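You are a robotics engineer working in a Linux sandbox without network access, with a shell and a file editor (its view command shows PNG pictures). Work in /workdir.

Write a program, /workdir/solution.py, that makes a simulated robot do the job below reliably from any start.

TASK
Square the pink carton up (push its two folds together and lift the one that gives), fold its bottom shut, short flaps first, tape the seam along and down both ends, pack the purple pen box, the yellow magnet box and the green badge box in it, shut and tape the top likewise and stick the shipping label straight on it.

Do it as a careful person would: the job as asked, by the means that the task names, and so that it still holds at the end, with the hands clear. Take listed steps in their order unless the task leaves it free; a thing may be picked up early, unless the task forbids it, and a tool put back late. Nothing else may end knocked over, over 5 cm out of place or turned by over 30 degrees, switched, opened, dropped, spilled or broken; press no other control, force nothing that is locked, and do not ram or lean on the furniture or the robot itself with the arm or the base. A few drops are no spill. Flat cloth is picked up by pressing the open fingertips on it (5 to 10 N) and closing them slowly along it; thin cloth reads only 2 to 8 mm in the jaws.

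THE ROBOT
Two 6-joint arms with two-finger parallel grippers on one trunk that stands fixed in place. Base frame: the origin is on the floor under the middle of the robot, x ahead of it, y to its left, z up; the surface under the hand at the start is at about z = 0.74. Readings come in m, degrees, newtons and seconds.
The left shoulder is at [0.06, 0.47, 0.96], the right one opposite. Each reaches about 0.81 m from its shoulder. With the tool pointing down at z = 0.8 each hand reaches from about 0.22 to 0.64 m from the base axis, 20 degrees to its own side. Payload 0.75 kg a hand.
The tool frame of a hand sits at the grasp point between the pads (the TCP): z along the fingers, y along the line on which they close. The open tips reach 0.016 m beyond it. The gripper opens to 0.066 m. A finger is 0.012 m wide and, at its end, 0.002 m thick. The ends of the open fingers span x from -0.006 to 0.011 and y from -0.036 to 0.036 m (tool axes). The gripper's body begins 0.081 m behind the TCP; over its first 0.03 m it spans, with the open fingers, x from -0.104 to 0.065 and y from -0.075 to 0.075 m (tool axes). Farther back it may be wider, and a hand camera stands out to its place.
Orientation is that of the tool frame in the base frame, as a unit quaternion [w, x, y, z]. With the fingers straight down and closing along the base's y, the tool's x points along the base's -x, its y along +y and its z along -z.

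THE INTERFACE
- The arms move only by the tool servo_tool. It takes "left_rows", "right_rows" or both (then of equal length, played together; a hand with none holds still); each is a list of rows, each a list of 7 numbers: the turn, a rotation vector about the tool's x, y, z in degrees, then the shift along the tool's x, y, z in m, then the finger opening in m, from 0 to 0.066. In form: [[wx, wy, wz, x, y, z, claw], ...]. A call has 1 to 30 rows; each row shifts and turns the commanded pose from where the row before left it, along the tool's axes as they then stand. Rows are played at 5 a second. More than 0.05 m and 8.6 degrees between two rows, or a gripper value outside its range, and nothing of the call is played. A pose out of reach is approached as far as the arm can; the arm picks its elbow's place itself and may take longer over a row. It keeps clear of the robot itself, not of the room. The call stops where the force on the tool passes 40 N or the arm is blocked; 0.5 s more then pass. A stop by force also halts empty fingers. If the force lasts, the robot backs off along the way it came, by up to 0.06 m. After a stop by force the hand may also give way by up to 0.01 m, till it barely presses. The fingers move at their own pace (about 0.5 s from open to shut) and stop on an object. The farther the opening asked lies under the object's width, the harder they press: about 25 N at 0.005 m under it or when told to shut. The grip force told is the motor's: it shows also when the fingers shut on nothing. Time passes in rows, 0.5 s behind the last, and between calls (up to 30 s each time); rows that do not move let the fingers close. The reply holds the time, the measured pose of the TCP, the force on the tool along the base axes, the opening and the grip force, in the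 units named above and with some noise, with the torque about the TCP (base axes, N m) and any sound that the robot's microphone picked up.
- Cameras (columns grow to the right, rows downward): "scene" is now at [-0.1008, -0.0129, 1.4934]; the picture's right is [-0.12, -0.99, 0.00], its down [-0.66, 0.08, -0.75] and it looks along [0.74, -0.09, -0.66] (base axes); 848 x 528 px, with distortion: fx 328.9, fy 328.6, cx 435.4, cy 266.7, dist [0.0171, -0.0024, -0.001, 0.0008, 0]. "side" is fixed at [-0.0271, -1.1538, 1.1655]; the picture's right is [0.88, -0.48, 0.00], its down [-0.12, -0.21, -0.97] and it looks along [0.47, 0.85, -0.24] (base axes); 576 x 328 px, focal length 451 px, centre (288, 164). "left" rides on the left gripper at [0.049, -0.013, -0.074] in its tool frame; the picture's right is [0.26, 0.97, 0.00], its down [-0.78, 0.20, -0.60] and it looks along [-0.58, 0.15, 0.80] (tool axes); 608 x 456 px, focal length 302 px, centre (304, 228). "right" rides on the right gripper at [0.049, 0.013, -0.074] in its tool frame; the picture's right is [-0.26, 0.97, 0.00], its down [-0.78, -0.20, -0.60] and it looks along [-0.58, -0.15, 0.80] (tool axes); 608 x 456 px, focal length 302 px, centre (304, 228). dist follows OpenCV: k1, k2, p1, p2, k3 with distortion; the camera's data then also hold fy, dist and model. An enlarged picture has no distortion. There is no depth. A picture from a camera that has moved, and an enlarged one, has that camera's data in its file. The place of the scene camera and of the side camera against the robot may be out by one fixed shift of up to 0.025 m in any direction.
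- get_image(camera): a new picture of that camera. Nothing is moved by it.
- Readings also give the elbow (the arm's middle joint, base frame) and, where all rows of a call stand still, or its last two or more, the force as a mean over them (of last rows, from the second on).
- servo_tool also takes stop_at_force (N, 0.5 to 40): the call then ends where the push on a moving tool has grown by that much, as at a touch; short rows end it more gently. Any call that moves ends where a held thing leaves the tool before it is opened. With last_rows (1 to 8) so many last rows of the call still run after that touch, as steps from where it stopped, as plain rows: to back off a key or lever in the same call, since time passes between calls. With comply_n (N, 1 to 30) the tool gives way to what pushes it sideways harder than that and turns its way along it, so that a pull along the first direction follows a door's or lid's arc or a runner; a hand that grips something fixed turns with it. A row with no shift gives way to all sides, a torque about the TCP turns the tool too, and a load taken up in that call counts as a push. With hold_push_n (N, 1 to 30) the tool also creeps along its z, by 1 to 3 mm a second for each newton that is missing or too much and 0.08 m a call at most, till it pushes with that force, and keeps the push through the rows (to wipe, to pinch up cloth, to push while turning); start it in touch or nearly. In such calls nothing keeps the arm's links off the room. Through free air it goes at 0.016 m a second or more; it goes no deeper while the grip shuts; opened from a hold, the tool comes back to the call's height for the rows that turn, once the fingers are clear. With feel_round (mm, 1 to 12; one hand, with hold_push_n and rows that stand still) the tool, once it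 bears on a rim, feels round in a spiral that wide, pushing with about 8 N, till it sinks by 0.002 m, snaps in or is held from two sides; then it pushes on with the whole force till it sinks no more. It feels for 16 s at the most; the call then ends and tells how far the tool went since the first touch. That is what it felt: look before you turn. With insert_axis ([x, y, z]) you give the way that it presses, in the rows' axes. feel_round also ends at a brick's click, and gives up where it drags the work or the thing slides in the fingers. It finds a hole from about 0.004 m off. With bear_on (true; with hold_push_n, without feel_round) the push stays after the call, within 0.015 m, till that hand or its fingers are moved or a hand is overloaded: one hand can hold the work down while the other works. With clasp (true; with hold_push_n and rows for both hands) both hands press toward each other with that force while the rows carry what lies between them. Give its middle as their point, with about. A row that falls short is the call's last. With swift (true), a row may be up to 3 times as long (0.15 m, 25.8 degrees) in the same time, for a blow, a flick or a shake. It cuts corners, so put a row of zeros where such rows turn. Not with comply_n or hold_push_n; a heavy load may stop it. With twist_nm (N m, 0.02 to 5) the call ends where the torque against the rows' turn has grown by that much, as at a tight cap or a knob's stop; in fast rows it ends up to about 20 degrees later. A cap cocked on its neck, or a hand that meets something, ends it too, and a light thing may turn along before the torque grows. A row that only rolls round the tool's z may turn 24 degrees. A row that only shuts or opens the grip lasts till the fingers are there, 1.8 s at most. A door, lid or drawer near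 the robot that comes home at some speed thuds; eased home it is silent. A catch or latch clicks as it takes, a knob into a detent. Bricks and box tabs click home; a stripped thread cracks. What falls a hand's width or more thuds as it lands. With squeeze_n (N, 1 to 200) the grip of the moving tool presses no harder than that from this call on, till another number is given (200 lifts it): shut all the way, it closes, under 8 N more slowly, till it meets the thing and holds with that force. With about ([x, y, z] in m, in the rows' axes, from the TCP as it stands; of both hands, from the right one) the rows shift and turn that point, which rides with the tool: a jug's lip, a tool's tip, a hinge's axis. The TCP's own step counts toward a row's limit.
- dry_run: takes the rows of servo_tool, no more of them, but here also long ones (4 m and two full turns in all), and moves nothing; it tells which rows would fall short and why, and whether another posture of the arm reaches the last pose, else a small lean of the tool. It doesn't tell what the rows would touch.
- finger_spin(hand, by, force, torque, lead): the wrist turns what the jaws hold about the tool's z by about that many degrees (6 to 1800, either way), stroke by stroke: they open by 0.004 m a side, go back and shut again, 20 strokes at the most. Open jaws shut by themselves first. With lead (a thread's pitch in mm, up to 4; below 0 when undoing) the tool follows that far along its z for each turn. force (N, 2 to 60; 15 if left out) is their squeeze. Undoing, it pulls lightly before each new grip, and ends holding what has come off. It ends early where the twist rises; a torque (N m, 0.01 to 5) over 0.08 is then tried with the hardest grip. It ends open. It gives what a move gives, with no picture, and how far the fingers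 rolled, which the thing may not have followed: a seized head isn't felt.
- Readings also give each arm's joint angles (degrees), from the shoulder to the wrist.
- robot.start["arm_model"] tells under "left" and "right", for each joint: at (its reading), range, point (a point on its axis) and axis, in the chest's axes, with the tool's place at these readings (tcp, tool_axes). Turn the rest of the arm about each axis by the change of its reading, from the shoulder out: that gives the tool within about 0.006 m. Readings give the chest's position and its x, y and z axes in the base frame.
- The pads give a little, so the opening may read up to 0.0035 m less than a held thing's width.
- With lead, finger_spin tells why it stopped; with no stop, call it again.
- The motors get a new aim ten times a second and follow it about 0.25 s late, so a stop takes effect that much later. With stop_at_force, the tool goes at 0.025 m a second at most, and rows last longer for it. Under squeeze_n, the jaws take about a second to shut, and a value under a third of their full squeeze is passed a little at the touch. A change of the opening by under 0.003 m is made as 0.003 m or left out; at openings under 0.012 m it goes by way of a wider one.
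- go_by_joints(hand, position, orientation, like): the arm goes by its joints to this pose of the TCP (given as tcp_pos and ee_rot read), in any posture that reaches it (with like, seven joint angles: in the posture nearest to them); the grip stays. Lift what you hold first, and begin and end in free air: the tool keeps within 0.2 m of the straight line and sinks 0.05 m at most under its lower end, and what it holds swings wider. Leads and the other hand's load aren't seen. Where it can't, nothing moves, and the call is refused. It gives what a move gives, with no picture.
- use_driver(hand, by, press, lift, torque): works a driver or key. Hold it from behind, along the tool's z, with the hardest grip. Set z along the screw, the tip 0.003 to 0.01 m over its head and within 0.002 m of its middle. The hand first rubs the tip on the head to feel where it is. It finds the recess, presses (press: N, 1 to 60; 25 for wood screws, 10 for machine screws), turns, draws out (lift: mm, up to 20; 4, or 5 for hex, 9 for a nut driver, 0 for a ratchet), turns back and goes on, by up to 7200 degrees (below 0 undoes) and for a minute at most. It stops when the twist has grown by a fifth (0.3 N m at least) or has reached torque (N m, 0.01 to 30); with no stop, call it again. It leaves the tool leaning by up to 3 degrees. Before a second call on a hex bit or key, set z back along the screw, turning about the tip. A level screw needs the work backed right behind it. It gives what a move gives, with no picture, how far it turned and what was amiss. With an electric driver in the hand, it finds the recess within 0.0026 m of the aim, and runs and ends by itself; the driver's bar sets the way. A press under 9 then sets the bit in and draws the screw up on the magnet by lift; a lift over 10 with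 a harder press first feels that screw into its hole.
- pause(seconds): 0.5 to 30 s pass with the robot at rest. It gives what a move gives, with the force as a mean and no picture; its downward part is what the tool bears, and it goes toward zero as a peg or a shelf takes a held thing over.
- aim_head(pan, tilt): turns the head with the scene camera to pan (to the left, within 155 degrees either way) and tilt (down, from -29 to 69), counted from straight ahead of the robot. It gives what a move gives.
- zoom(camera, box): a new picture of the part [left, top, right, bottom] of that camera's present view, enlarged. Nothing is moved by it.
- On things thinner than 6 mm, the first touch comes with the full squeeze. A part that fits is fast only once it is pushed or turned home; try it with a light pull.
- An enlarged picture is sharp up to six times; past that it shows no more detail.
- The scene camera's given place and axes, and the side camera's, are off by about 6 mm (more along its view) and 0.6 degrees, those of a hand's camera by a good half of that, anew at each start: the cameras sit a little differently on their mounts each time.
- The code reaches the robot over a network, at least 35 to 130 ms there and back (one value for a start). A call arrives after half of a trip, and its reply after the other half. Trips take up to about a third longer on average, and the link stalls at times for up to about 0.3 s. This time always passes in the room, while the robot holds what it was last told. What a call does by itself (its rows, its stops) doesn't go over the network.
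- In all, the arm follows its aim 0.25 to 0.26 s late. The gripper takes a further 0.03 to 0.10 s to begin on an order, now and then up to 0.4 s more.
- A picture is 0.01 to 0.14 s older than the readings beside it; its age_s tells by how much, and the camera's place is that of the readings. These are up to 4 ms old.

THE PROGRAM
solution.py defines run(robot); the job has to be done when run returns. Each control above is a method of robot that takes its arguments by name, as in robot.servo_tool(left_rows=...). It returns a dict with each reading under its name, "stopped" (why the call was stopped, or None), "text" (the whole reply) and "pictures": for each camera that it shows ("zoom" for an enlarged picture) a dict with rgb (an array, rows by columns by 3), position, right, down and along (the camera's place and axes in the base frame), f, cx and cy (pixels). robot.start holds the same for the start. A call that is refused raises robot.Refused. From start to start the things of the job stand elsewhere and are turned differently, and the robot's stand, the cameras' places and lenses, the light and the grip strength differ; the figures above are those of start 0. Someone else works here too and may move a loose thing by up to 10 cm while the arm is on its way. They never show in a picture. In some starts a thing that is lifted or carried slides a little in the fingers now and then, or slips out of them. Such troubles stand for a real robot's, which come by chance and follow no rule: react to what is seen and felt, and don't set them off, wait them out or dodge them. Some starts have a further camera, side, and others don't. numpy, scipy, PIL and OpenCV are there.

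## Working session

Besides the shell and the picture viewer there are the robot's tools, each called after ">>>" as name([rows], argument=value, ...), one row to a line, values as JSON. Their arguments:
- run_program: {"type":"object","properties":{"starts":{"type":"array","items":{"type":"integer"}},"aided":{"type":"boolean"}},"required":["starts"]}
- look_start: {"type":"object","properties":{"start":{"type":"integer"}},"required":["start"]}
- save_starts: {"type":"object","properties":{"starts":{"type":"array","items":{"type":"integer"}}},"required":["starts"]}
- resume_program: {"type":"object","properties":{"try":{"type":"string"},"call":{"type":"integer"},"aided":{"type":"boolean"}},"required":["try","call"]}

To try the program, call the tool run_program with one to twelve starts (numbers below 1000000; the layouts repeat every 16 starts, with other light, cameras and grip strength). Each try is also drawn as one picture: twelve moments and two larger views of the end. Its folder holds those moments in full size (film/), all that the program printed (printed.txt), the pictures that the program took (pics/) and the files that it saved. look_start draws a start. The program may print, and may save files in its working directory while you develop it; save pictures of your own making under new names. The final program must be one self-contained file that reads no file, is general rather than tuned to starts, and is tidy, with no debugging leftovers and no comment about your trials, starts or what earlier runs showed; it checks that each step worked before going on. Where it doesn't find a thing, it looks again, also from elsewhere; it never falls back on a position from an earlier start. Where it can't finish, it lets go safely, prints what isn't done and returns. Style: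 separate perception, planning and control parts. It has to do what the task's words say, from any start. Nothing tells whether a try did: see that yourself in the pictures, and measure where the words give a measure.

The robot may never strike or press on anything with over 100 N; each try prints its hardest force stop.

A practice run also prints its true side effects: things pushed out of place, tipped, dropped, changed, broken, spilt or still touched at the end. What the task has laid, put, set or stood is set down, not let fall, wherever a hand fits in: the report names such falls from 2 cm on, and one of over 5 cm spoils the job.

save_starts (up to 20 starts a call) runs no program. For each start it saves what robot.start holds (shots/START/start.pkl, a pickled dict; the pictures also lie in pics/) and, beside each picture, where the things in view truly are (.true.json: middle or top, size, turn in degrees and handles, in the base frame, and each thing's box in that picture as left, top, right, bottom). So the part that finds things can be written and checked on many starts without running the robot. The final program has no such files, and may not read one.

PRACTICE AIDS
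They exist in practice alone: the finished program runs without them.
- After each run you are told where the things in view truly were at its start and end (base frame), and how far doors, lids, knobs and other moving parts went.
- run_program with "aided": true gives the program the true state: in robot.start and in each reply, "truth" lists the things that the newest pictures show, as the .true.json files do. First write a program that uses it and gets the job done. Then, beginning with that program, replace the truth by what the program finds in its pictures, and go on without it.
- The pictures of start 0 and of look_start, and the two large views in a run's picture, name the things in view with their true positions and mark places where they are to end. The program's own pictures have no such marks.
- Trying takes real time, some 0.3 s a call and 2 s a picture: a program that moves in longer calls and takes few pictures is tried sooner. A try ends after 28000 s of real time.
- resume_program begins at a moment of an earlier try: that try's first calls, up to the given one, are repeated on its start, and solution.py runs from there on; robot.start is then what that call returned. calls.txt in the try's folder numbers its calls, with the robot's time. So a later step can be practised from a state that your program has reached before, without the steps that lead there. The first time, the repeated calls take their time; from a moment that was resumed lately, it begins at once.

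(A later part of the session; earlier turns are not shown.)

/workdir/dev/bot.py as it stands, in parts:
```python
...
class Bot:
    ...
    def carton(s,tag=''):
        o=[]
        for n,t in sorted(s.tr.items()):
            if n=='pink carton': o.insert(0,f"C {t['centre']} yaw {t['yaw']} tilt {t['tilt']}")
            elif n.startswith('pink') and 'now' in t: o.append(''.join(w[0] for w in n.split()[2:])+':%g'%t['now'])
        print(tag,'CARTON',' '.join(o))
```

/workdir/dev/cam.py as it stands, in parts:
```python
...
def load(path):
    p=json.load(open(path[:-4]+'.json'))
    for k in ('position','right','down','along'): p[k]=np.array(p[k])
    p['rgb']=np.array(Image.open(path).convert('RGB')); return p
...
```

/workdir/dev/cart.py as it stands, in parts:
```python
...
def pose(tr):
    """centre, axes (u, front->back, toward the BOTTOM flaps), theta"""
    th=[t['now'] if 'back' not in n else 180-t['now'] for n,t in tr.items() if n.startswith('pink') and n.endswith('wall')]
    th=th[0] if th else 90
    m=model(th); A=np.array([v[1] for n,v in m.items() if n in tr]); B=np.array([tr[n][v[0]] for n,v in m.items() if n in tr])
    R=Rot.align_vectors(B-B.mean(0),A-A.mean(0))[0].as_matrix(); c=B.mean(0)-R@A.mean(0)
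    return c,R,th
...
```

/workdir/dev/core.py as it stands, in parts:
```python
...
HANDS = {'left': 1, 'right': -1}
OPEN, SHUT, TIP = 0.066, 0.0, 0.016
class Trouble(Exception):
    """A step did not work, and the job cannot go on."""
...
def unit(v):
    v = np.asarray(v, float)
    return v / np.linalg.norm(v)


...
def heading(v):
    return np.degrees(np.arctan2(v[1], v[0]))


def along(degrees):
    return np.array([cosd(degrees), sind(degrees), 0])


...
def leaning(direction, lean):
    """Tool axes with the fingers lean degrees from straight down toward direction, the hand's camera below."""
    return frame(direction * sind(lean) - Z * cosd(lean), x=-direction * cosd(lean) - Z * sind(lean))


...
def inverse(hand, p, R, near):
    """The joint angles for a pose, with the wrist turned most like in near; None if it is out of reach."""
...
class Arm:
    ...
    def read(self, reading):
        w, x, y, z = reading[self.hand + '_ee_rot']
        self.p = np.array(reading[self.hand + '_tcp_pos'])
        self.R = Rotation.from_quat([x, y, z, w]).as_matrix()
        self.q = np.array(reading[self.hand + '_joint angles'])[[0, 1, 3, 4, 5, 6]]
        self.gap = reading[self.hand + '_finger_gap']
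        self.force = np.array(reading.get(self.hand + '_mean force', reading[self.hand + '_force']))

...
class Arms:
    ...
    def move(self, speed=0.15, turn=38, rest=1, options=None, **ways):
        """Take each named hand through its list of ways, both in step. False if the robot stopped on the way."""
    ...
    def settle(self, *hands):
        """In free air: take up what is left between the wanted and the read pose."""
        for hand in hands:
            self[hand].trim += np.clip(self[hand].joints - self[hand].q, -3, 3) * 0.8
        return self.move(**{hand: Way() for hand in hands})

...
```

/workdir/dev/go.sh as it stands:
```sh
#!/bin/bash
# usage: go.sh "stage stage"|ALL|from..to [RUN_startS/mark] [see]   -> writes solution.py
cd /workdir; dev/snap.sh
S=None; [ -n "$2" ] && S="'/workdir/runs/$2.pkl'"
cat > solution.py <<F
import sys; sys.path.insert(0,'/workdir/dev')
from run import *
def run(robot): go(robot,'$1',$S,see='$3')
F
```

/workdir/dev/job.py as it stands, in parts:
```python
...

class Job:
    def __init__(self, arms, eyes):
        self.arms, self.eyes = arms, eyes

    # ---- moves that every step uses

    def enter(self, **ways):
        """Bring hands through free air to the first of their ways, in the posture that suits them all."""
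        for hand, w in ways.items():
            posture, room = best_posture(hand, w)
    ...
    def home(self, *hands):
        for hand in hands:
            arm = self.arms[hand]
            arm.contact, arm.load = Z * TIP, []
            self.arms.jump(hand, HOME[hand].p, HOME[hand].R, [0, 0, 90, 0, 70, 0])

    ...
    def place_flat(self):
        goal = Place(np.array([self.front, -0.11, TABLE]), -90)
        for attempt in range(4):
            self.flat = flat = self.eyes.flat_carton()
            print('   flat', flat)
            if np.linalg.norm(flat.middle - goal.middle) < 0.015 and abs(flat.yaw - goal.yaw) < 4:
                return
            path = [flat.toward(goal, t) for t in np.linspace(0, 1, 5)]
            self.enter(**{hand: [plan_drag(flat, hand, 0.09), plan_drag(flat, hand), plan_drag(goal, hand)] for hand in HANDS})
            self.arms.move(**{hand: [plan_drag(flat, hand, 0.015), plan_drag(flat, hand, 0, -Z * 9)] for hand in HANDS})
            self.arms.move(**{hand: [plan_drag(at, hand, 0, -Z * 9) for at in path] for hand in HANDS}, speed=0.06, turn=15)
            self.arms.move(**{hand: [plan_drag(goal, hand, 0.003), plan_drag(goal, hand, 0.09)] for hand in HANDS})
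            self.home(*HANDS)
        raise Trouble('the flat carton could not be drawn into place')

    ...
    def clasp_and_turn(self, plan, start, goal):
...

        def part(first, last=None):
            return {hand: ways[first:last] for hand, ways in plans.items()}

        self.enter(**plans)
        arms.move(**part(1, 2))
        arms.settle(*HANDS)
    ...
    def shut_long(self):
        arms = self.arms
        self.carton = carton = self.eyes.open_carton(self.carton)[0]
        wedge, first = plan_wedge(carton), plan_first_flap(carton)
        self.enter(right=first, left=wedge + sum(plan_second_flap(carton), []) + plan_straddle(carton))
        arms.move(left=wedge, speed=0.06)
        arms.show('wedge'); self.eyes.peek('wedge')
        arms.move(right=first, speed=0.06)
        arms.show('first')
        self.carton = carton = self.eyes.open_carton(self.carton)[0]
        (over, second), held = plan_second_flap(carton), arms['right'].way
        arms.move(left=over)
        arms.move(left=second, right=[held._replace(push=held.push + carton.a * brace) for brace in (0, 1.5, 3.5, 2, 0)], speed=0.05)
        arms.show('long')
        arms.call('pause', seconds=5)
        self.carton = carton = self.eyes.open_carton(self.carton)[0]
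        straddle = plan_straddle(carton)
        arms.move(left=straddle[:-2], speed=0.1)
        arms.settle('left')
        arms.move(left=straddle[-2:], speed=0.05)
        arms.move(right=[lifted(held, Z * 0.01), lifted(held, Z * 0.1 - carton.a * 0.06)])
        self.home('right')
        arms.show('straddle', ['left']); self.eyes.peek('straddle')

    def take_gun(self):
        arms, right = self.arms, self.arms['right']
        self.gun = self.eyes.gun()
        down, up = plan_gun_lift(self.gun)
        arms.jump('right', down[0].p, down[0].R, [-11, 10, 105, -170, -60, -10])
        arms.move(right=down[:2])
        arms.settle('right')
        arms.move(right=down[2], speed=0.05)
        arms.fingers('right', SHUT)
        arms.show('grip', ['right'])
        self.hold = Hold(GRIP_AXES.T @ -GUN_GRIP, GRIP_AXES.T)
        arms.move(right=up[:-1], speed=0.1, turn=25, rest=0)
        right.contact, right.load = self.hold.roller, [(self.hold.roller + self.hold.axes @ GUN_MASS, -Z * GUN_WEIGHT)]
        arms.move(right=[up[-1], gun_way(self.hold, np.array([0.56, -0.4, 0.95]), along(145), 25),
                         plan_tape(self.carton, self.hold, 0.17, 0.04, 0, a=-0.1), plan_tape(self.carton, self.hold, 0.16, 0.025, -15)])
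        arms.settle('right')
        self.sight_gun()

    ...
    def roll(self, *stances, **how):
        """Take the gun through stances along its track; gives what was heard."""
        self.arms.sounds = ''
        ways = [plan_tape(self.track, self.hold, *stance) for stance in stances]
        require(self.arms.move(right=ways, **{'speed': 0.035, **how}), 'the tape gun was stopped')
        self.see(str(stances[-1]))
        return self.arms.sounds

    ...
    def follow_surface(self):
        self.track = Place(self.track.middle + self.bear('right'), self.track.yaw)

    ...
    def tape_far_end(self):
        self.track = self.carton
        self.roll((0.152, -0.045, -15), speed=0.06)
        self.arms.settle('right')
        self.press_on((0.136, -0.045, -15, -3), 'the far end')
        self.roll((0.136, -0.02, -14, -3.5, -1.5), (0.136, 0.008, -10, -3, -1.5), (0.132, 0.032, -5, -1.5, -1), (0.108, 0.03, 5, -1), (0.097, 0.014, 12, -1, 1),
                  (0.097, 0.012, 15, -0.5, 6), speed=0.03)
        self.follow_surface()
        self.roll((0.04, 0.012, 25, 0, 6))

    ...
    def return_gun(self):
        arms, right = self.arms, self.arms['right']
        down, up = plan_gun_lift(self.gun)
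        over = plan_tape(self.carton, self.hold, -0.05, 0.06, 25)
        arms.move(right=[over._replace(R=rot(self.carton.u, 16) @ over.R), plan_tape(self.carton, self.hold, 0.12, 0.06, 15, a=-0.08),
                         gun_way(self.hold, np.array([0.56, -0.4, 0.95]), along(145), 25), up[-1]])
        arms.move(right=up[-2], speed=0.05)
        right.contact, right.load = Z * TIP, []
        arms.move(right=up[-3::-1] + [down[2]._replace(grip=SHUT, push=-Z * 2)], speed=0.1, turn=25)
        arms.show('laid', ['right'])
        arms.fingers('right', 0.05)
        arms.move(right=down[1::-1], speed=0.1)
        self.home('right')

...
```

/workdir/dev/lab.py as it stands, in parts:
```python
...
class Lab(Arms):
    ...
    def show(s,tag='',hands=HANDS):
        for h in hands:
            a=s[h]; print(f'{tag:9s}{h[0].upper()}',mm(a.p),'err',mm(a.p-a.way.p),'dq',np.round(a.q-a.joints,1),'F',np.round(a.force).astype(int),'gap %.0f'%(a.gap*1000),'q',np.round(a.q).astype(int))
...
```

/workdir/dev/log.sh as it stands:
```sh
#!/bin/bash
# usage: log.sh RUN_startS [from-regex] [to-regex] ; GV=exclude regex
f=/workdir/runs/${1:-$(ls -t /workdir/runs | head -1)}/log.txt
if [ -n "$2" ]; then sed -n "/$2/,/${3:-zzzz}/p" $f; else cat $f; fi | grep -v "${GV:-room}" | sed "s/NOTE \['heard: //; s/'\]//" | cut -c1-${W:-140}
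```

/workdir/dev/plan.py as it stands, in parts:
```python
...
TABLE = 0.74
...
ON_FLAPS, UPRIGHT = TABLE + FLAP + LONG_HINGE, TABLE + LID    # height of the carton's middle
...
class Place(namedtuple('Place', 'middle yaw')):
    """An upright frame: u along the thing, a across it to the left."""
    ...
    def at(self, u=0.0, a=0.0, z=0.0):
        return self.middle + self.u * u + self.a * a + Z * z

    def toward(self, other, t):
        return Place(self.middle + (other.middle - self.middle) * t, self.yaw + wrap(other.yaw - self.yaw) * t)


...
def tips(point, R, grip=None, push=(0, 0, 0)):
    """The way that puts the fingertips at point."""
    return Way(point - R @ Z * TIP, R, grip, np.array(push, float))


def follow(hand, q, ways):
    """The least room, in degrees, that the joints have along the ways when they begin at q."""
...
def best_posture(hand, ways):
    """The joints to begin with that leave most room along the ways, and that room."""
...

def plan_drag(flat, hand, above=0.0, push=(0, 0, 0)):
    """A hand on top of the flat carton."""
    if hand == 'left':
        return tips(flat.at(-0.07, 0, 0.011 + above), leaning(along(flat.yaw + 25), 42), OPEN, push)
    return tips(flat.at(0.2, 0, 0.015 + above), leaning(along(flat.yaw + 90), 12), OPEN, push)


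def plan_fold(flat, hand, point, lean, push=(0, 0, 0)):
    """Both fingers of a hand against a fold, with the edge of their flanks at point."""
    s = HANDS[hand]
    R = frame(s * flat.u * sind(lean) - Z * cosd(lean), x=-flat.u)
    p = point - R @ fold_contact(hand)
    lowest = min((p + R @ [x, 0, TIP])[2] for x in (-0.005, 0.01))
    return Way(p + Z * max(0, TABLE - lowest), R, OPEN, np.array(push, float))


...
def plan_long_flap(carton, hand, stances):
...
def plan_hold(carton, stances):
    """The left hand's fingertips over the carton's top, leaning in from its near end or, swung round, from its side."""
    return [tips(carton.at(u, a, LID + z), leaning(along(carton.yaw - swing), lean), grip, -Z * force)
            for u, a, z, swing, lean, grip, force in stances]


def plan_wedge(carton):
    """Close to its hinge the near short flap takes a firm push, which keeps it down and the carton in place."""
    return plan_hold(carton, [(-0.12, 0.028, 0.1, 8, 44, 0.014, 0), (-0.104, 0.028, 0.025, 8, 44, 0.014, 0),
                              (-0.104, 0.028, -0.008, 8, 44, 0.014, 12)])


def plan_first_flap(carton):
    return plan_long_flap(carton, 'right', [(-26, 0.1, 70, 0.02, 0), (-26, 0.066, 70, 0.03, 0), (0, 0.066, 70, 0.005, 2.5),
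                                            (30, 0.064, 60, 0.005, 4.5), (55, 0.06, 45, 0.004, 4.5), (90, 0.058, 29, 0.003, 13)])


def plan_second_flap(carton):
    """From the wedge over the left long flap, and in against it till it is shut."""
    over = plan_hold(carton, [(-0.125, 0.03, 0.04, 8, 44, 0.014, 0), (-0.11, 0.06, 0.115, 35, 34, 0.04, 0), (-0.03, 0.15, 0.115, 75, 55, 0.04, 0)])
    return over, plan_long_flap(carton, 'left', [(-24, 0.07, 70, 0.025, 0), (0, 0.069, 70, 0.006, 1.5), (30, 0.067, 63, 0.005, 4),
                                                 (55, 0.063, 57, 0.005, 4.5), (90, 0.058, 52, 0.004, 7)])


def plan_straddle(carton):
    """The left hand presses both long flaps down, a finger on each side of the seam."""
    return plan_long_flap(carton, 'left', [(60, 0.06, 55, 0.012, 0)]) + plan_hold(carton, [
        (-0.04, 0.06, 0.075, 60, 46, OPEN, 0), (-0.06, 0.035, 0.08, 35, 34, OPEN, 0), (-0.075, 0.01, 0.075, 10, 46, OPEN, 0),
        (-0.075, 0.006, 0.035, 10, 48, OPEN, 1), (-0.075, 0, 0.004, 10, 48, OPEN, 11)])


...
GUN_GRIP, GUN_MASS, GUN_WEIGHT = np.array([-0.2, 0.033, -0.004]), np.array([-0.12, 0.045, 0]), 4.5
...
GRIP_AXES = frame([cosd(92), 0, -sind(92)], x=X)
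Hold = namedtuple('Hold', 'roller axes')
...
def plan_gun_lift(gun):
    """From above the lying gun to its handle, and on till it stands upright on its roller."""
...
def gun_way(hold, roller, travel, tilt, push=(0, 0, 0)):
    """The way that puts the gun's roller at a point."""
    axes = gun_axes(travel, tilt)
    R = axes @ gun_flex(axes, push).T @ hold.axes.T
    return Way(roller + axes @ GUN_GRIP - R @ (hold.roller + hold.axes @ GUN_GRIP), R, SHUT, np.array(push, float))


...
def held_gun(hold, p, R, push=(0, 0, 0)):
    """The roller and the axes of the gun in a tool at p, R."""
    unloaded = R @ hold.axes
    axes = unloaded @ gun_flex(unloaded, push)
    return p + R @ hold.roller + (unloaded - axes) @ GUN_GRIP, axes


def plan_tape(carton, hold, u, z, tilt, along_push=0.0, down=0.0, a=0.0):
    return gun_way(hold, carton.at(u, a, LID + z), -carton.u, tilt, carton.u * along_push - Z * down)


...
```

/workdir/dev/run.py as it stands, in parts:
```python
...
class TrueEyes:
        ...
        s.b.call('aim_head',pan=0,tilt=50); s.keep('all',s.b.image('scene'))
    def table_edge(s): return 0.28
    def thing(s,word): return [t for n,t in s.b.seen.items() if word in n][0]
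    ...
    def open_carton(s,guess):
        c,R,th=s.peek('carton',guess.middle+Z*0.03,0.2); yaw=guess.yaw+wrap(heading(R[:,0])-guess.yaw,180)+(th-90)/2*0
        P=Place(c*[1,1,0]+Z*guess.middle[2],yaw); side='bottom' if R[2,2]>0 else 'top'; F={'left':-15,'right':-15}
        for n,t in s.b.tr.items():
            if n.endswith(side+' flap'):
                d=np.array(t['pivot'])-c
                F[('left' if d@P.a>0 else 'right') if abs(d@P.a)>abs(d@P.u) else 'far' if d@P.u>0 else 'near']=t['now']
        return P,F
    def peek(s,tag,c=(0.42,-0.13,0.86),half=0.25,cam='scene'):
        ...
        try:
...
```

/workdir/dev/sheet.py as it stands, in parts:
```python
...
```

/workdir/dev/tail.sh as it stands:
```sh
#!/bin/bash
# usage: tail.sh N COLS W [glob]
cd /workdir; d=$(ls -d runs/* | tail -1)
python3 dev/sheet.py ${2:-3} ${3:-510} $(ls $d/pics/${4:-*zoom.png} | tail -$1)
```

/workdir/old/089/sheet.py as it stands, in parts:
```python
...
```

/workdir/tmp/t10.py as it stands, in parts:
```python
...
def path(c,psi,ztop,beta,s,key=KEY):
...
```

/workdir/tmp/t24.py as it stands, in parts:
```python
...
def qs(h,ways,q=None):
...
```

```bash
cd /workdir; dev/log.sh; dev/tail.sh 9 3 510
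```

```text
(0.152,-0.045,-15) true [154   2 -47] model [155   4 -44] err [2 1 1] F [ 0  0 -3] tilt -16 roll 0 mv [ 0 -3] hd -0 gap 22
(0.136,-0.045,-15,-3) true [136   5 -56] model [133   4 -51] err [-3  2 -6] F [ 7  2 -5] tilt -14 roll 0 mv [ 0 -3] hd -0 gap 23
(0.136,-0.045,-15,-3) true [137   3 -58] model [128   4 -50] err [-3  1 -5] F [ 7  2 -5] tilt -12 roll 1 mv [ 0 -3] hd 0 gap 24
(0.136,-0.045,-15,-3) true [135   4 -60] model [124   4 -50] err [-2  1 -6] F [ 7  3 -4] tilt -11 roll 0 mv [ 0 -3] hd 0 gap 24
(0.136,-0.045,-15,-3) true [134   4 -61] model [120   3 -50] err [-2  0 -5] F [ 8  2 -4] tilt -10 roll -0 mv [ 0 -3] hd 0 gap 24
(0.136,-0.045,-15,-3) true [134   4 -63] model [115   3 -50] err [-1  0 -5] F [ 8  2 -5] tilt -9 roll -0 mv [ 0 -3] hd 0 gap 25
(0.136,-0.045,-15,-3) true [136   5 -65] model [112   3 -49] err [ 0  0 -4] F [ 8  2 -5] tilt -7 roll -0 mv [ 0 -3] hd 0 gap 25
TROUBLE tape_far_end the tape does not take on the far end
trouble C [380 -89 876] hd -25 e [-0. -0.  1.] th 90 bb:90 fb:91 lb:99 rb:99
```

View /workdir/tmp/s.png

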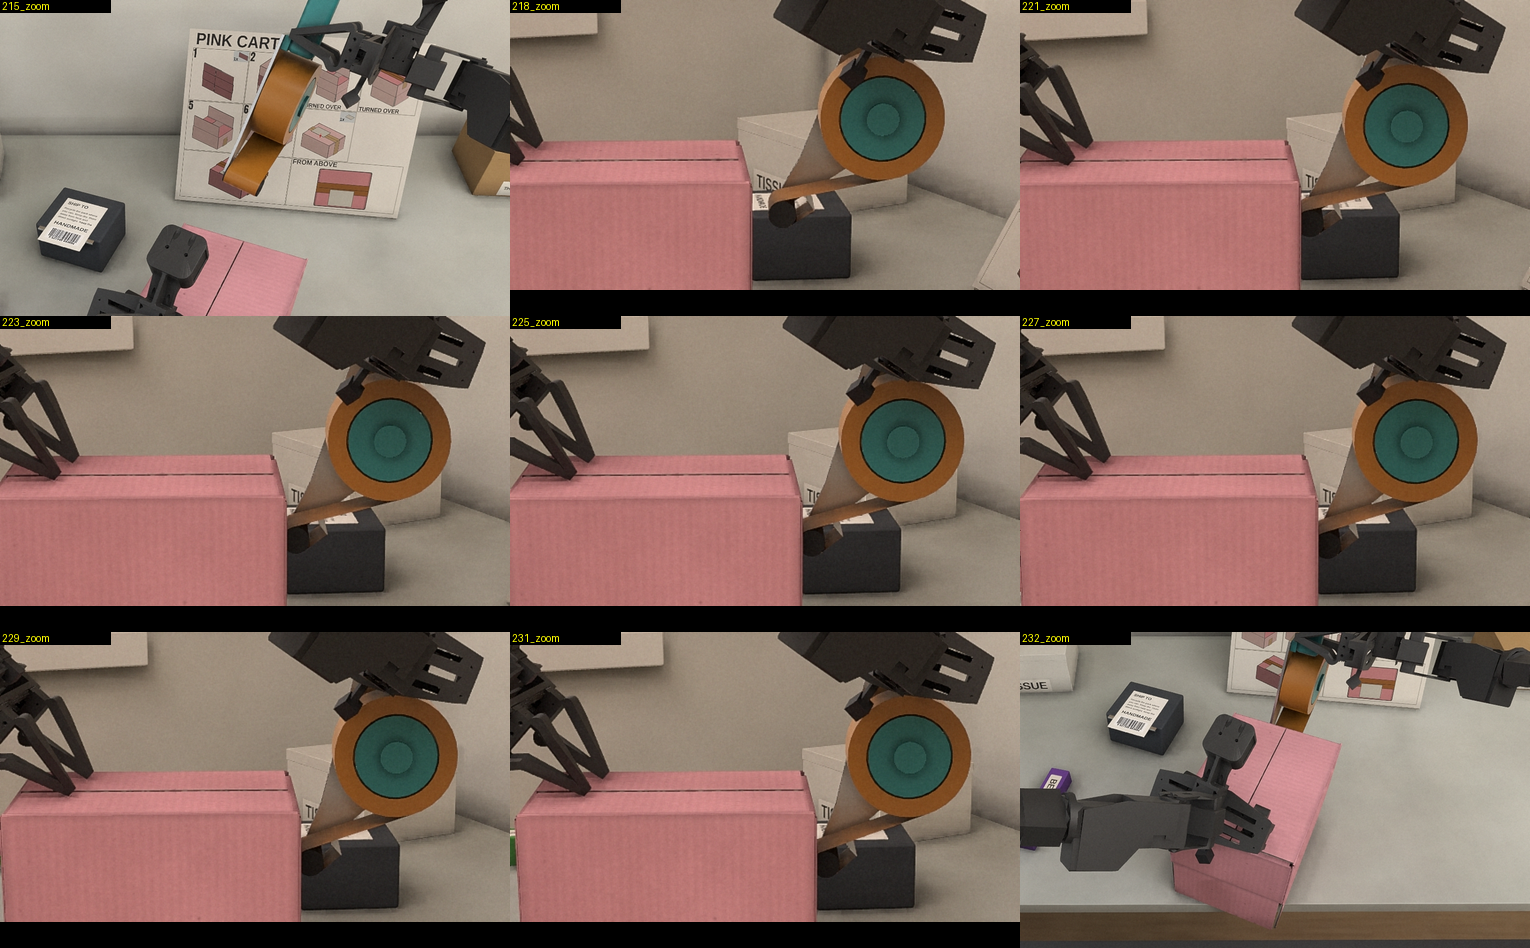

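```bash
cd /workdir; cat tmp/t24.py | head -12; cat > tmp/t31.py <<'E'
import sys,json; sys.path.insert(0,'/workdir/dev'); sys.path.insert(0,'/workdir/tmp')
from plan import *
from t24 import qs
F=[]
for k in range(16):
    d={t['name']:t for t in json.load(open(f'/workdir/shots/{k}/pics/000_scene.true.json'))}
    t=d['pink carton']; F.append(Place(np.array([*t['centre'][:2],TABLE]),t['yaw']))
def drag(flat,hand,u,swing,lean,above=0):
    return tips(flat.at(u,0,0.011+above),leaning(along(flat.yaw+swing),lean),OPEN)
for k,f in enumerate(F):
    goal=Place(np.array([.425 if k==12 else .4,-0.11,TABLE]),-90)
    out=[]
    for u,sw,le in ((-.07,25,42),(-.07,25,30),(-.08,45,25),(-.08,25,20),(-.08,45,15),(-.08,60,30)):
        out.append(round(best_posture('left',[drag(f,'left',u,sw,le,.09),drag(f,'left',u,sw,le),drag(goal,'left',u,sw,le),drag(goal,'left',u,sw,le,.09)])[1]))
    print(k,f.middle[:2],f.yaw,out,round(best_posture('right',[plan_drag(f,'right',.09),plan_drag(f,'right'),plan_drag(goal,'right')])[1]))
f=F[5]; print(qs('left',[plan_drag(f,'left',.09),plan_drag(f,'left')]))
E
python3 tmp/t31.py; grep -h "flat P\|MARK place" runs/089_start{0,2,12}/printed.txt
```

```text
import sys; sys.path.insert(0,'/workdir/dev')
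from plan import *
def qs(h,ways,q=None):
    q=best_posture(h,ways)[0] if q is None else q; out=[]
    for w in ways:
        q2=inverse(h,w.p,w.R,q) if q is not None else None
        if q2 is None: out.append('None'); continue
        q=q2; out.append(' '.join('%d'%v for v in q))
    return ' | '.join(out)
if __name__=='__main__':
  for z in (ON_FLAPS,UPRIGHT):
    c=Place(np.array([0.41,-0.06,z]),-80); T=Place(np.array([0.41,-0.105,z]),-23)
   flat Place(middle=array([ 0.484, -0.111,  0.74 ]), yaw=np.float64(-93.79547831993767))
   flat Place(middle=array([ 0.423, -0.109,  0.74 ]), yaw=np.float64(-91.04049126142536))
   flat Place(middle=array([ 0.413, -0.109,  0.74 ]), yaw=np.float64(-91.06450758230794))
MARK place_flat call 62 t 89.0
   flat Place(middle=array([ 0.447, -0.128,  0.74 ]), yaw=np.float64(-69.21394309413314))
   flat Place(middle=array([ 0.408, -0.113,  0.74 ]), yaw=np.float64(-86.6862585380505))
MARK place_flat call 52 t 77.2
   flat Place(middle=array([ 0.475, -0.061,  0.74 ]), yaw=np.float64(-91.39781816195544))
   flat Place(middle=array([ 0.415, -0.103,  0.74 ]), yaw=np.float64(-89.24916267392906))
   flat Place(middle=array([ 0.41 , -0.106,  0.74 ]), yaw=np.float64(-89.90633742574914))
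MARK place_flat call 62 t 92.8Traceback (most recent call last):
  File "/workdir/tmp/t31.py", line 6, in <module>
    d={t['name']:t for t in json.load(open(f'/workdir/shots/{k}/pics/000_scene.true.json'))}
       ~^^^^^^^^
TypeError: string indices must be integers, not 'str'
```

```bash
cd /workdir; python3 -c "
import json; d=json.load(open('shots/0/pics/000_scene.true.json')); print(d.keys())"; sed -i "s/000_scene.true.json'))}/000_scene.true.json'))['things']}/" tmp/t31.py; python3 tmp/t31.py
```

```text
dict_keys(['time_s', 'things'])Traceback (most recent call last):
  File "/workdir/tmp/t31.py", line 7, in <module>
    t=d['pink carton']; F.append(Place(np.array([*t['centre'][:2],TABLE]),t['yaw']))
      ~^^^^^^^^^^^^^^^
KeyError: 'pink carton'
```

```bash
cd /workdir; python3 - <<'E'
s=open('tmp/t31.py').read()
s=s.replace("t=d['pink carton']; F.append(Place(np.array([*t['centre'][:2],TABLE]),t['yaw']))","import cart; c,R,th=cart.pose(d); u=unit(R[:,0]*[1,1,0]); F.append(Place((c-u*0.085)*[1,1,0]+Z*TABLE,round(heading(u))))")
s=s.replace("print(k,f.middle[:2]","print(k,f.middle[:2].round(3)")
open('tmp/t31.py','w').write(s)
E
python3 tmp/t31.py
```

```text
0 [ 0.484 -0.111] -94 [4, 10, 10, 3, -90, 12] 20
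1 [ 0.478 -0.124] -86 [4, 11, 10, 5, -90, 10] 20
2 [ 0.447 -0.128] -69 [-15, 16, 12, 12, 5, 10] 20
3 [ 0.503 -0.128] -87 [4, 5, 4, -90, -90, 5] 20
4 [ 0.41  -0.113] -78 [-46, 20, 20, 19, 15, 18] 20
5 [ 0.401 -0.122] -82 [-37, 21, 19, 18, 14, 18] 20
6 [ 0.434 -0.125] -59 [-23, 16, 12, 14, 7, 7] 20
7 [ 0.409 -0.148] -80 [-3, 16, 14, 13, 7, 12] 20
8 [ 0.447 -0.131] -60 [-19, 14, 9, 11, 0, 4] 20
9 [ 0.47 -0.13] -101 [4, 4, 6, -90, -90, 9] 20
10 [ 0.476 -0.117] -93 [4, 10, 10, 4, -90, 12] 20
11 [ 0.461 -0.084] -97 [4, 16, 17, 13, 10, 19] 20
12 [ 0.475 -0.061] -91 [7, 19, 19, 16, 12, 19] 22
13 [ 0.47  -0.055] -90 [4, 21, 21, 18, 16, 21] 20
14 [ 0.505 -0.141] -89 [4, -1, -90, -90, -90, 1] 20
15 [ 0.47  -0.105] -90 [4, 14, 14, 10, 5, 15] 20
57 35 87 -2 14 2 | 57 46 87 -8 3 9
```

```bash
cd /workdir; cat > tmp/t32.py <<'E'
import sys,json; sys.path.insert(0,'/workdir/dev'); sys.path.insert(0,'/workdir/tmp')
from plan import *
from t24 import qs
hold=Hold(GRIP_AXES.T @ -GUN_GRIP, GRIP_AXES.T)
for gp,fx in (((.642,-.541),.40),((.692,-.491),.425),((.642,-.541),.38)):
  gun=Place(np.array([*gp,.769]),10)
  down,up=plan_gun_lift(gun)
  q=inverse('right',down[0].p,down[0].R,np.array([-11, 10, 105, -170, -60, -10.]))
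  for w in down+up: q=inverse('right',w.p,w.R,q)
  r,ax=held_gun(hold,up[-1].p,up[-1].R); print('stand',r.round(3),ax[:,0].round(2),'travel',round(heading(np.cross(ax[:,2],Z))),q.round())
  for z in (ON_FLAPS,UPRIGHT):
    c=Place(np.array([fx,-.105,z]),-23)
    end=[plan_tape(c,hold,0.17,0.0,-5,a=-0.1),plan_tape(c,hold,0.16,0.025,-15)]
    for name,mid in (('old',[gun_way(hold, np.array([0.56, -0.4, 0.95]), along(145), 25)]),('direct',[]),('low',[gun_way(hold, np.array([0.6, -0.42, 0.83]), along(145), 25)])):
        w=[up[-1]]+mid+end
        print(z,name,round(follow('right',q,w)),qs('right',w,q))
E
python3 tmp/t32.py
```

```text
stand [ 0.619 -0.556  0.818] [ 0.59 -0.53 -0.61] travel 138 [-23.  25. 118. -75. -81. -20.]
0.8765 old 24 -23 25 118 -75 -81 -20 | -9 2 110 -78 -68 37 | 0 17 93 -78 -68 70 | 10 29 71 -80 -57 90
0.8765 direct 24 -23 25 118 -75 -81 -20 | 0 17 93 -78 -68 70 | 10 29 71 -80 -57 90
0.8765 low 24 -23 25 118 -75 -81 -20 | -11 21 109 -73 -74 19 | 0 17 93 -78 -68 70 | 10 29 71 -80 -57 90
0.7935 old 24 -23 25 118 -75 -81 -20 | -9 2 110 -78 -68 37 | 0 24 99 -74 -71 57 | 10 34 79 -72 -60 76
0.7935 direct 24 -23 25 118 -75 -81 -20 | 0 24 99 -74 -71 57 | 10 34 79 -72 -60 76
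0.7935 low 24 -23 25 118 -75 -81 -20 | -11 21 109 -73 -74 19 | 0 24 99 -74 -71 57 | 10 34 79 -72 -60 76
stand [ 0.669 -0.506  0.818] [ 0.59 -0.53 -0.61] travel 138 [-14.  29. 111. -68. -74. -18.]
0.8765 old 31 -13 29 110 -68 -74 -18 | -9 2 110 -78 -68 37 | 0 21 86 -79 -67 73 | 10 35 62 -82 -57 95
0.8765 direct 31 -13 29 110 -68 -74 -18 | 0 21 86 -79 -67 73 | 10 35 62 -82 -57 95
0.8765 low 30 -13 29 110 -68 -74 -18 | -11 21 109 -73 -74 19 | 0 21 86 -79 -67 73 | 10 35 62 -82 -57 95
0.7935 old 30 -13 29 110 -68 -74 -18 | -9 2 110 -78 -68 37 | 0 28 92 -75 -70 60 | 10 39 70 -75 -59 80
0.7935 direct 30 -13 29 110 -68 -74 -18 | 0 28 92 -75 -70 60 | 10 39 70 -75 -59 80
0.7935 low 30 -13 29 110 -68 -74 -18 | -11 21 109 -73 -74 19 | 0 28 92 -75 -70 60 | 10 39 70 -75 -59 80
stand [ 0.619 -0.556  0.818] [ 0.59 -0.53 -0.61] travel 138 [-23.  25. 118. -75. -81. -20.]
0.8765 old 24 -23 25 118 -75 -81 -20 | -9 2 110 -78 -68 37 | 0 14 98 -78 -68 69 | 10 25 78 -78 -57 87
0.8765 direct 24 -23 25 118 -75 -81 -20 | 0 14 98 -78 -68 69 | 10 25 78 -78 -57 87
0.8765 low 24 -23 25 118 -75 -81 -20 | -11 21 109 -73 -74 19 | 0 14 98 -78 -68 69 | 10 25 78 -78 -57 87
0.7935 old 24 -23 25 118 -75 -81 -20 | -9 2 110 -78 -68 37 | 0 21 105 -73 -72 54 | 10 31 85 -70 -60 72
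0.7935 direct 24 -23 25 118 -75 -81 -20 | 0 21 105 -73 -72 54 | 10 31 85 -70 -60 72
0.7935 low 24 -23 25 118 -75 -81 -20 | -11 21 109 -73 -74 19 | 0 21 105 -73 -72 54 | 10 31 85 -70 -60 72
```

```bash
cd /workdir; python3 - <<'E'
s=open('dev/plan.py').read()
a=s.index('def plan_drag('); b=s.index('def plan_fold(')
s=s[:a]+'''def plan_drag(flat, goal, hand):
    """A hand comes down on the flat carton, draws it to goal and rises again."""
    def ways(u, z, swing, lean):
        def on(place, above, push=(0, 0, 0)):
            return tips(place.at(u, 0, z + above), leaning(along(place.yaw + swing), lean), OPEN, push)
        pull = 3 * unit(goal.at(u) - flat.at(u)) - Z * 9
        return [on(flat, 0.09), on(flat, 0.015), on(flat, 0, -Z * 9), *(on(flat.toward(goal, t), 0, pull) for t in (0.1, 0.4, 0.7, 1)),
                on(goal, 0, -Z * 6), on(goal, 0.003), on(goal, 0.09)]
    if hand == 'right':
        return ways(0.2, 0.015, 90, 12)
    return max((ways(-0.075, 0.011, swing, lean) for swing, lean in ((25, 30), (45, 33), (60, 36), (60, 42))),
               key=lambda w: min(best_posture(hand, w)[1], 10))


'''+s[b:]
a=s.index('def plan_wedge('); b=s.index('def plan_first_flap(')
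s=s[:a]+'''def plan_wedge(carton):
    """The fingers' flanks lie over the near short flap's hinge, which keeps that flap down and the carton in place."""
    above, near, down = plan_hold(carton, [(-0.1, 0.028, z, 8, 58, 0.014, 0) for z in (0.1, 0.03)] + [(-0.093, 0.028, -0.002, 8, 58, 0.014, 0)])
    return [above, near] + [down._replace(push=-Z * 9 - carton.u * 1.5 - carton.a * brace) for brace in (0, 1, 1.5, 1, 0)]


def plan_back_stop(carton):
    """Close to the left long flap's hinge the left hand takes up the push on the right one."""
    return plan_long_flap(carton, 'left', [(-26, 0.1, 70, 0.03, 0), (-20, 0.03, 70, 0.025, 0)] + [
        (0, 0.028, 70, 0.006, force) for force in (0.5, 2.5, 3.9, 2.6, 0.5)])


'''+s[b:]
s=s.replace("[(-26, 0.1, 70, 0.02, 0), (-26, 0.066, 70, 0.03, 0), (0, 0.066, 70, 0.005, 2.5),","[(-26, 0.1, 70, 0.02, 0), (-26, 0.066, 70, 0.03, 0), (-22, 0.066, 70, 0.02, 0), (0, 0.066, 70, 0.005, 2.5),")
a=s.index('def plan_second_flap('); b=s.index('def plan_straddle(')
s=s[:a]+'''def plan_climb(carton):
    """From the wedge over the left long flap."""
    return plan_hold(carton, [(-0.105, 0.03, 0.04, 8, 52, 0.014, 0), (-0.11, 0.06, 0.115, 35, 34, 0.04, 0), (-0.03, 0.15, 0.115, 75, 55, 0.04, 0)])


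def plan_second_flap(carton):
    return plan_long_flap(carton, 'left', [(-24, 0.07, 70, 0.025, 0), (0, 0.069, 70, 0.006, 1.5), (30, 0.067, 63, 0.005, 4),
                                           (55, 0.063, 57, 0.005, 4.5), (90, 0.058, 52, 0.004, 7)])


'''+s[b:]
open('dev/plan.py','w').write(s)

s=open('dev/job.py').read()
a=s.index("            if np.linalg.norm(flat.middle - goal.middle) < 0.015"); b=s.index("        raise Trouble('the flat carton could not")
s=s[:a]+'''            if np.linalg.norm(flat.middle - goal.middle) < 0.018 and abs(flat.yaw - goal.yaw) < 5:
                return
            plans = {hand: plan_drag(flat, goal, hand) for hand in HANDS}
            self.enter(**plans)
            self.arms.move(**part(plans, 1, 3))
            self.arms.move(**part(plans, 3, -2), speed=0.06, turn=15)
            self.arms.move(**part(plans, -2))
            self.home(*HANDS)
'''+s[b:]
s=s.replace('''class Job:
''','''def part(plans, first, last=None):
    return {hand: ways[first:last] for hand, ways in plans.items()}


class Job:
''')
s=s.replace('''
        def part(first, last=None):
            return {hand: ways[first:last] for hand, ways in plans.items()}

''','')
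import re
s=re.sub(r"\*\*part\((-?\d)",r"**part(plans, \1",s)
a=s.index("        wedge, first = plan_wedge(carton)"); b=s.index("        arms.show('long')")
s=s[:a]+'''        packed = carton.middle[2] < ON_FLAPS
        plans = {'left': plan_wedge(carton) if packed else plan_back_stop(carton), 'right': plan_first_flap(carton)}
        climb = plan_climb(carton) if packed else []
        self.enter(right=plans['right'], left=plans['left'] + climb + plan_second_flap(carton) + plan_straddle(carton))
        arms.move(**part(plans, 1, 3), speed=0.06)
        arms.show('wedge', ['left']); self.eyes.peek('wedge')
        arms.move(**part(plans, 3), speed=0.06)
        arms.show('first')
        self.carton = carton = self.eyes.open_carton(self.carton)[0]
        held = arms['right'].way
        arms.move(left=plan_climb(carton) if packed else plans['left'][1])
        arms.move(left=plan_second_flap(carton), right=[held._replace(push=held.push + carton.a * brace) for brace in (0, 1.5, 3.5, 2, 0)], speed=0.05)
'''+s[b:]
s=s.replace('''        arms.move(right=[up[-1], gun_way(self.hold, np.array([0.56, -0.4, 0.95]), along(145), 25),
                         plan_tape(self.carton, self.hold, 0.17, 0.04, 0, a=-0.1), plan_tape(self.carton, self.hold, 0.16, 0.025, -15)])''',
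'''        arms.move(right=[up[-1], plan_tape(self.carton, self.hold, 0.19, 0.02, 0, a=-0.12), plan_tape(self.carton, self.hold, 0.17, 0.03, -15)])''')
s=s.replace('''plan_tape(self.carton, self.hold, 0.12, 0.06, 15, a=-0.08),
                         gun_way(self.hold, np.array([0.56, -0.4, 0.95]), along(145), 25), up[-1]])''','''plan_tape(self.carton, self.hold, 0.14, 0.05, 20, a=-0.13), up[-1]])''')
a=s.index("        self.roll((0.152, -0.045, -15)"); b=s.index("        self.follow_surface()\n        self.roll((0.04")
s=s[:a]+'''        for attempt in range(4):
            self.roll((0.162, -0.045, -15), speed=0.06)
            self.arms.settle('right')
            if 'rip' in self.roll((0.136, -0.047, -15, -3.3), (0.136, -0.045, -15, -3.5), (0.136, -0.02, -14, -3.7, -1.5), speed=0.03):
                break
            self.roll((0.162, -0.02, -15))
            self.track = Place(self.track.at(-0.008), self.track.yaw)
        else:
            raise Trouble('the tape does not take on the far end')
        self.roll((0.136, 0.008, -10, -3, -1.5), (0.132, 0.032, -5, -1.5, -1), (0.108, 0.03, 5, -1), (0.097, 0.014, 12, -1, 1),
                  (0.097, 0.012, 15, -0.5, 6), speed=0.03)
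'''+s[b:]
open('dev/job.py','w').write(s)
E
cat > tmp/t33.py <<'E'
import sys,json; sys.path.insert(0,'/workdir/dev'); sys.path.insert(0,'/workdir/tmp')
from plan import *
from t24 import qs
import cart
for k in range(16):
    d={t['name']:t for t in json.load(open(f'/workdir/shots/{k}/pics/000_scene.true.json'))['things']}
    c,R,th=cart.pose(d); u=unit(R[:,0]*[1,1,0]); f=Place((c-u*0.085)*[1,1,0]+Z*TABLE,round(heading(u)))
    goal=Place(np.array([.425 if k==12 else .4,-0.11,TABLE]),-90)
    print([round(best_posture(h,plan_drag(f,goal,h))[1]) for h in HANDS],end=' ')
print()
for x in (.38,.4,.425):
  for z in (ON_FLAPS,UPRIGHT):
    c=Place(np.array([x,-.105,z]),-23)
    w=(plan_wedge(c)+plan_climb(c) if z==UPRIGHT else plan_back_stop(c))+plan_second_flap(c)+plan_straddle(c)
    print(x,z,round(best_posture('left',w)[1]),round(best_posture('right',plan_first_flap(c))[1]))
E
python3 tmp/t33.py; sed -i "s/def table_edge(s): return 0.28/def table_edge(s): return 0.33 if s.label().middle[0]>0.7 else 0.28/" dev/run.py; dev/go.sh .. "" see
```

```text
[10, 20] [12, 20] [17, 20] [10, 20] [19, 20] [20, 20] [17, 20] [17, 20] [15, 20] [11, 20] [11, 20] [17, 20] [20, 22] [20, 20] [7, 20] [15, 20] 
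0.38 0.8765 24 20
0.38 0.7935 15 12
0.4 0.8765 25 22
0.4 0.7935 17 15
0.425 0.8765 22 24
0.425 0.7935 16 14
```

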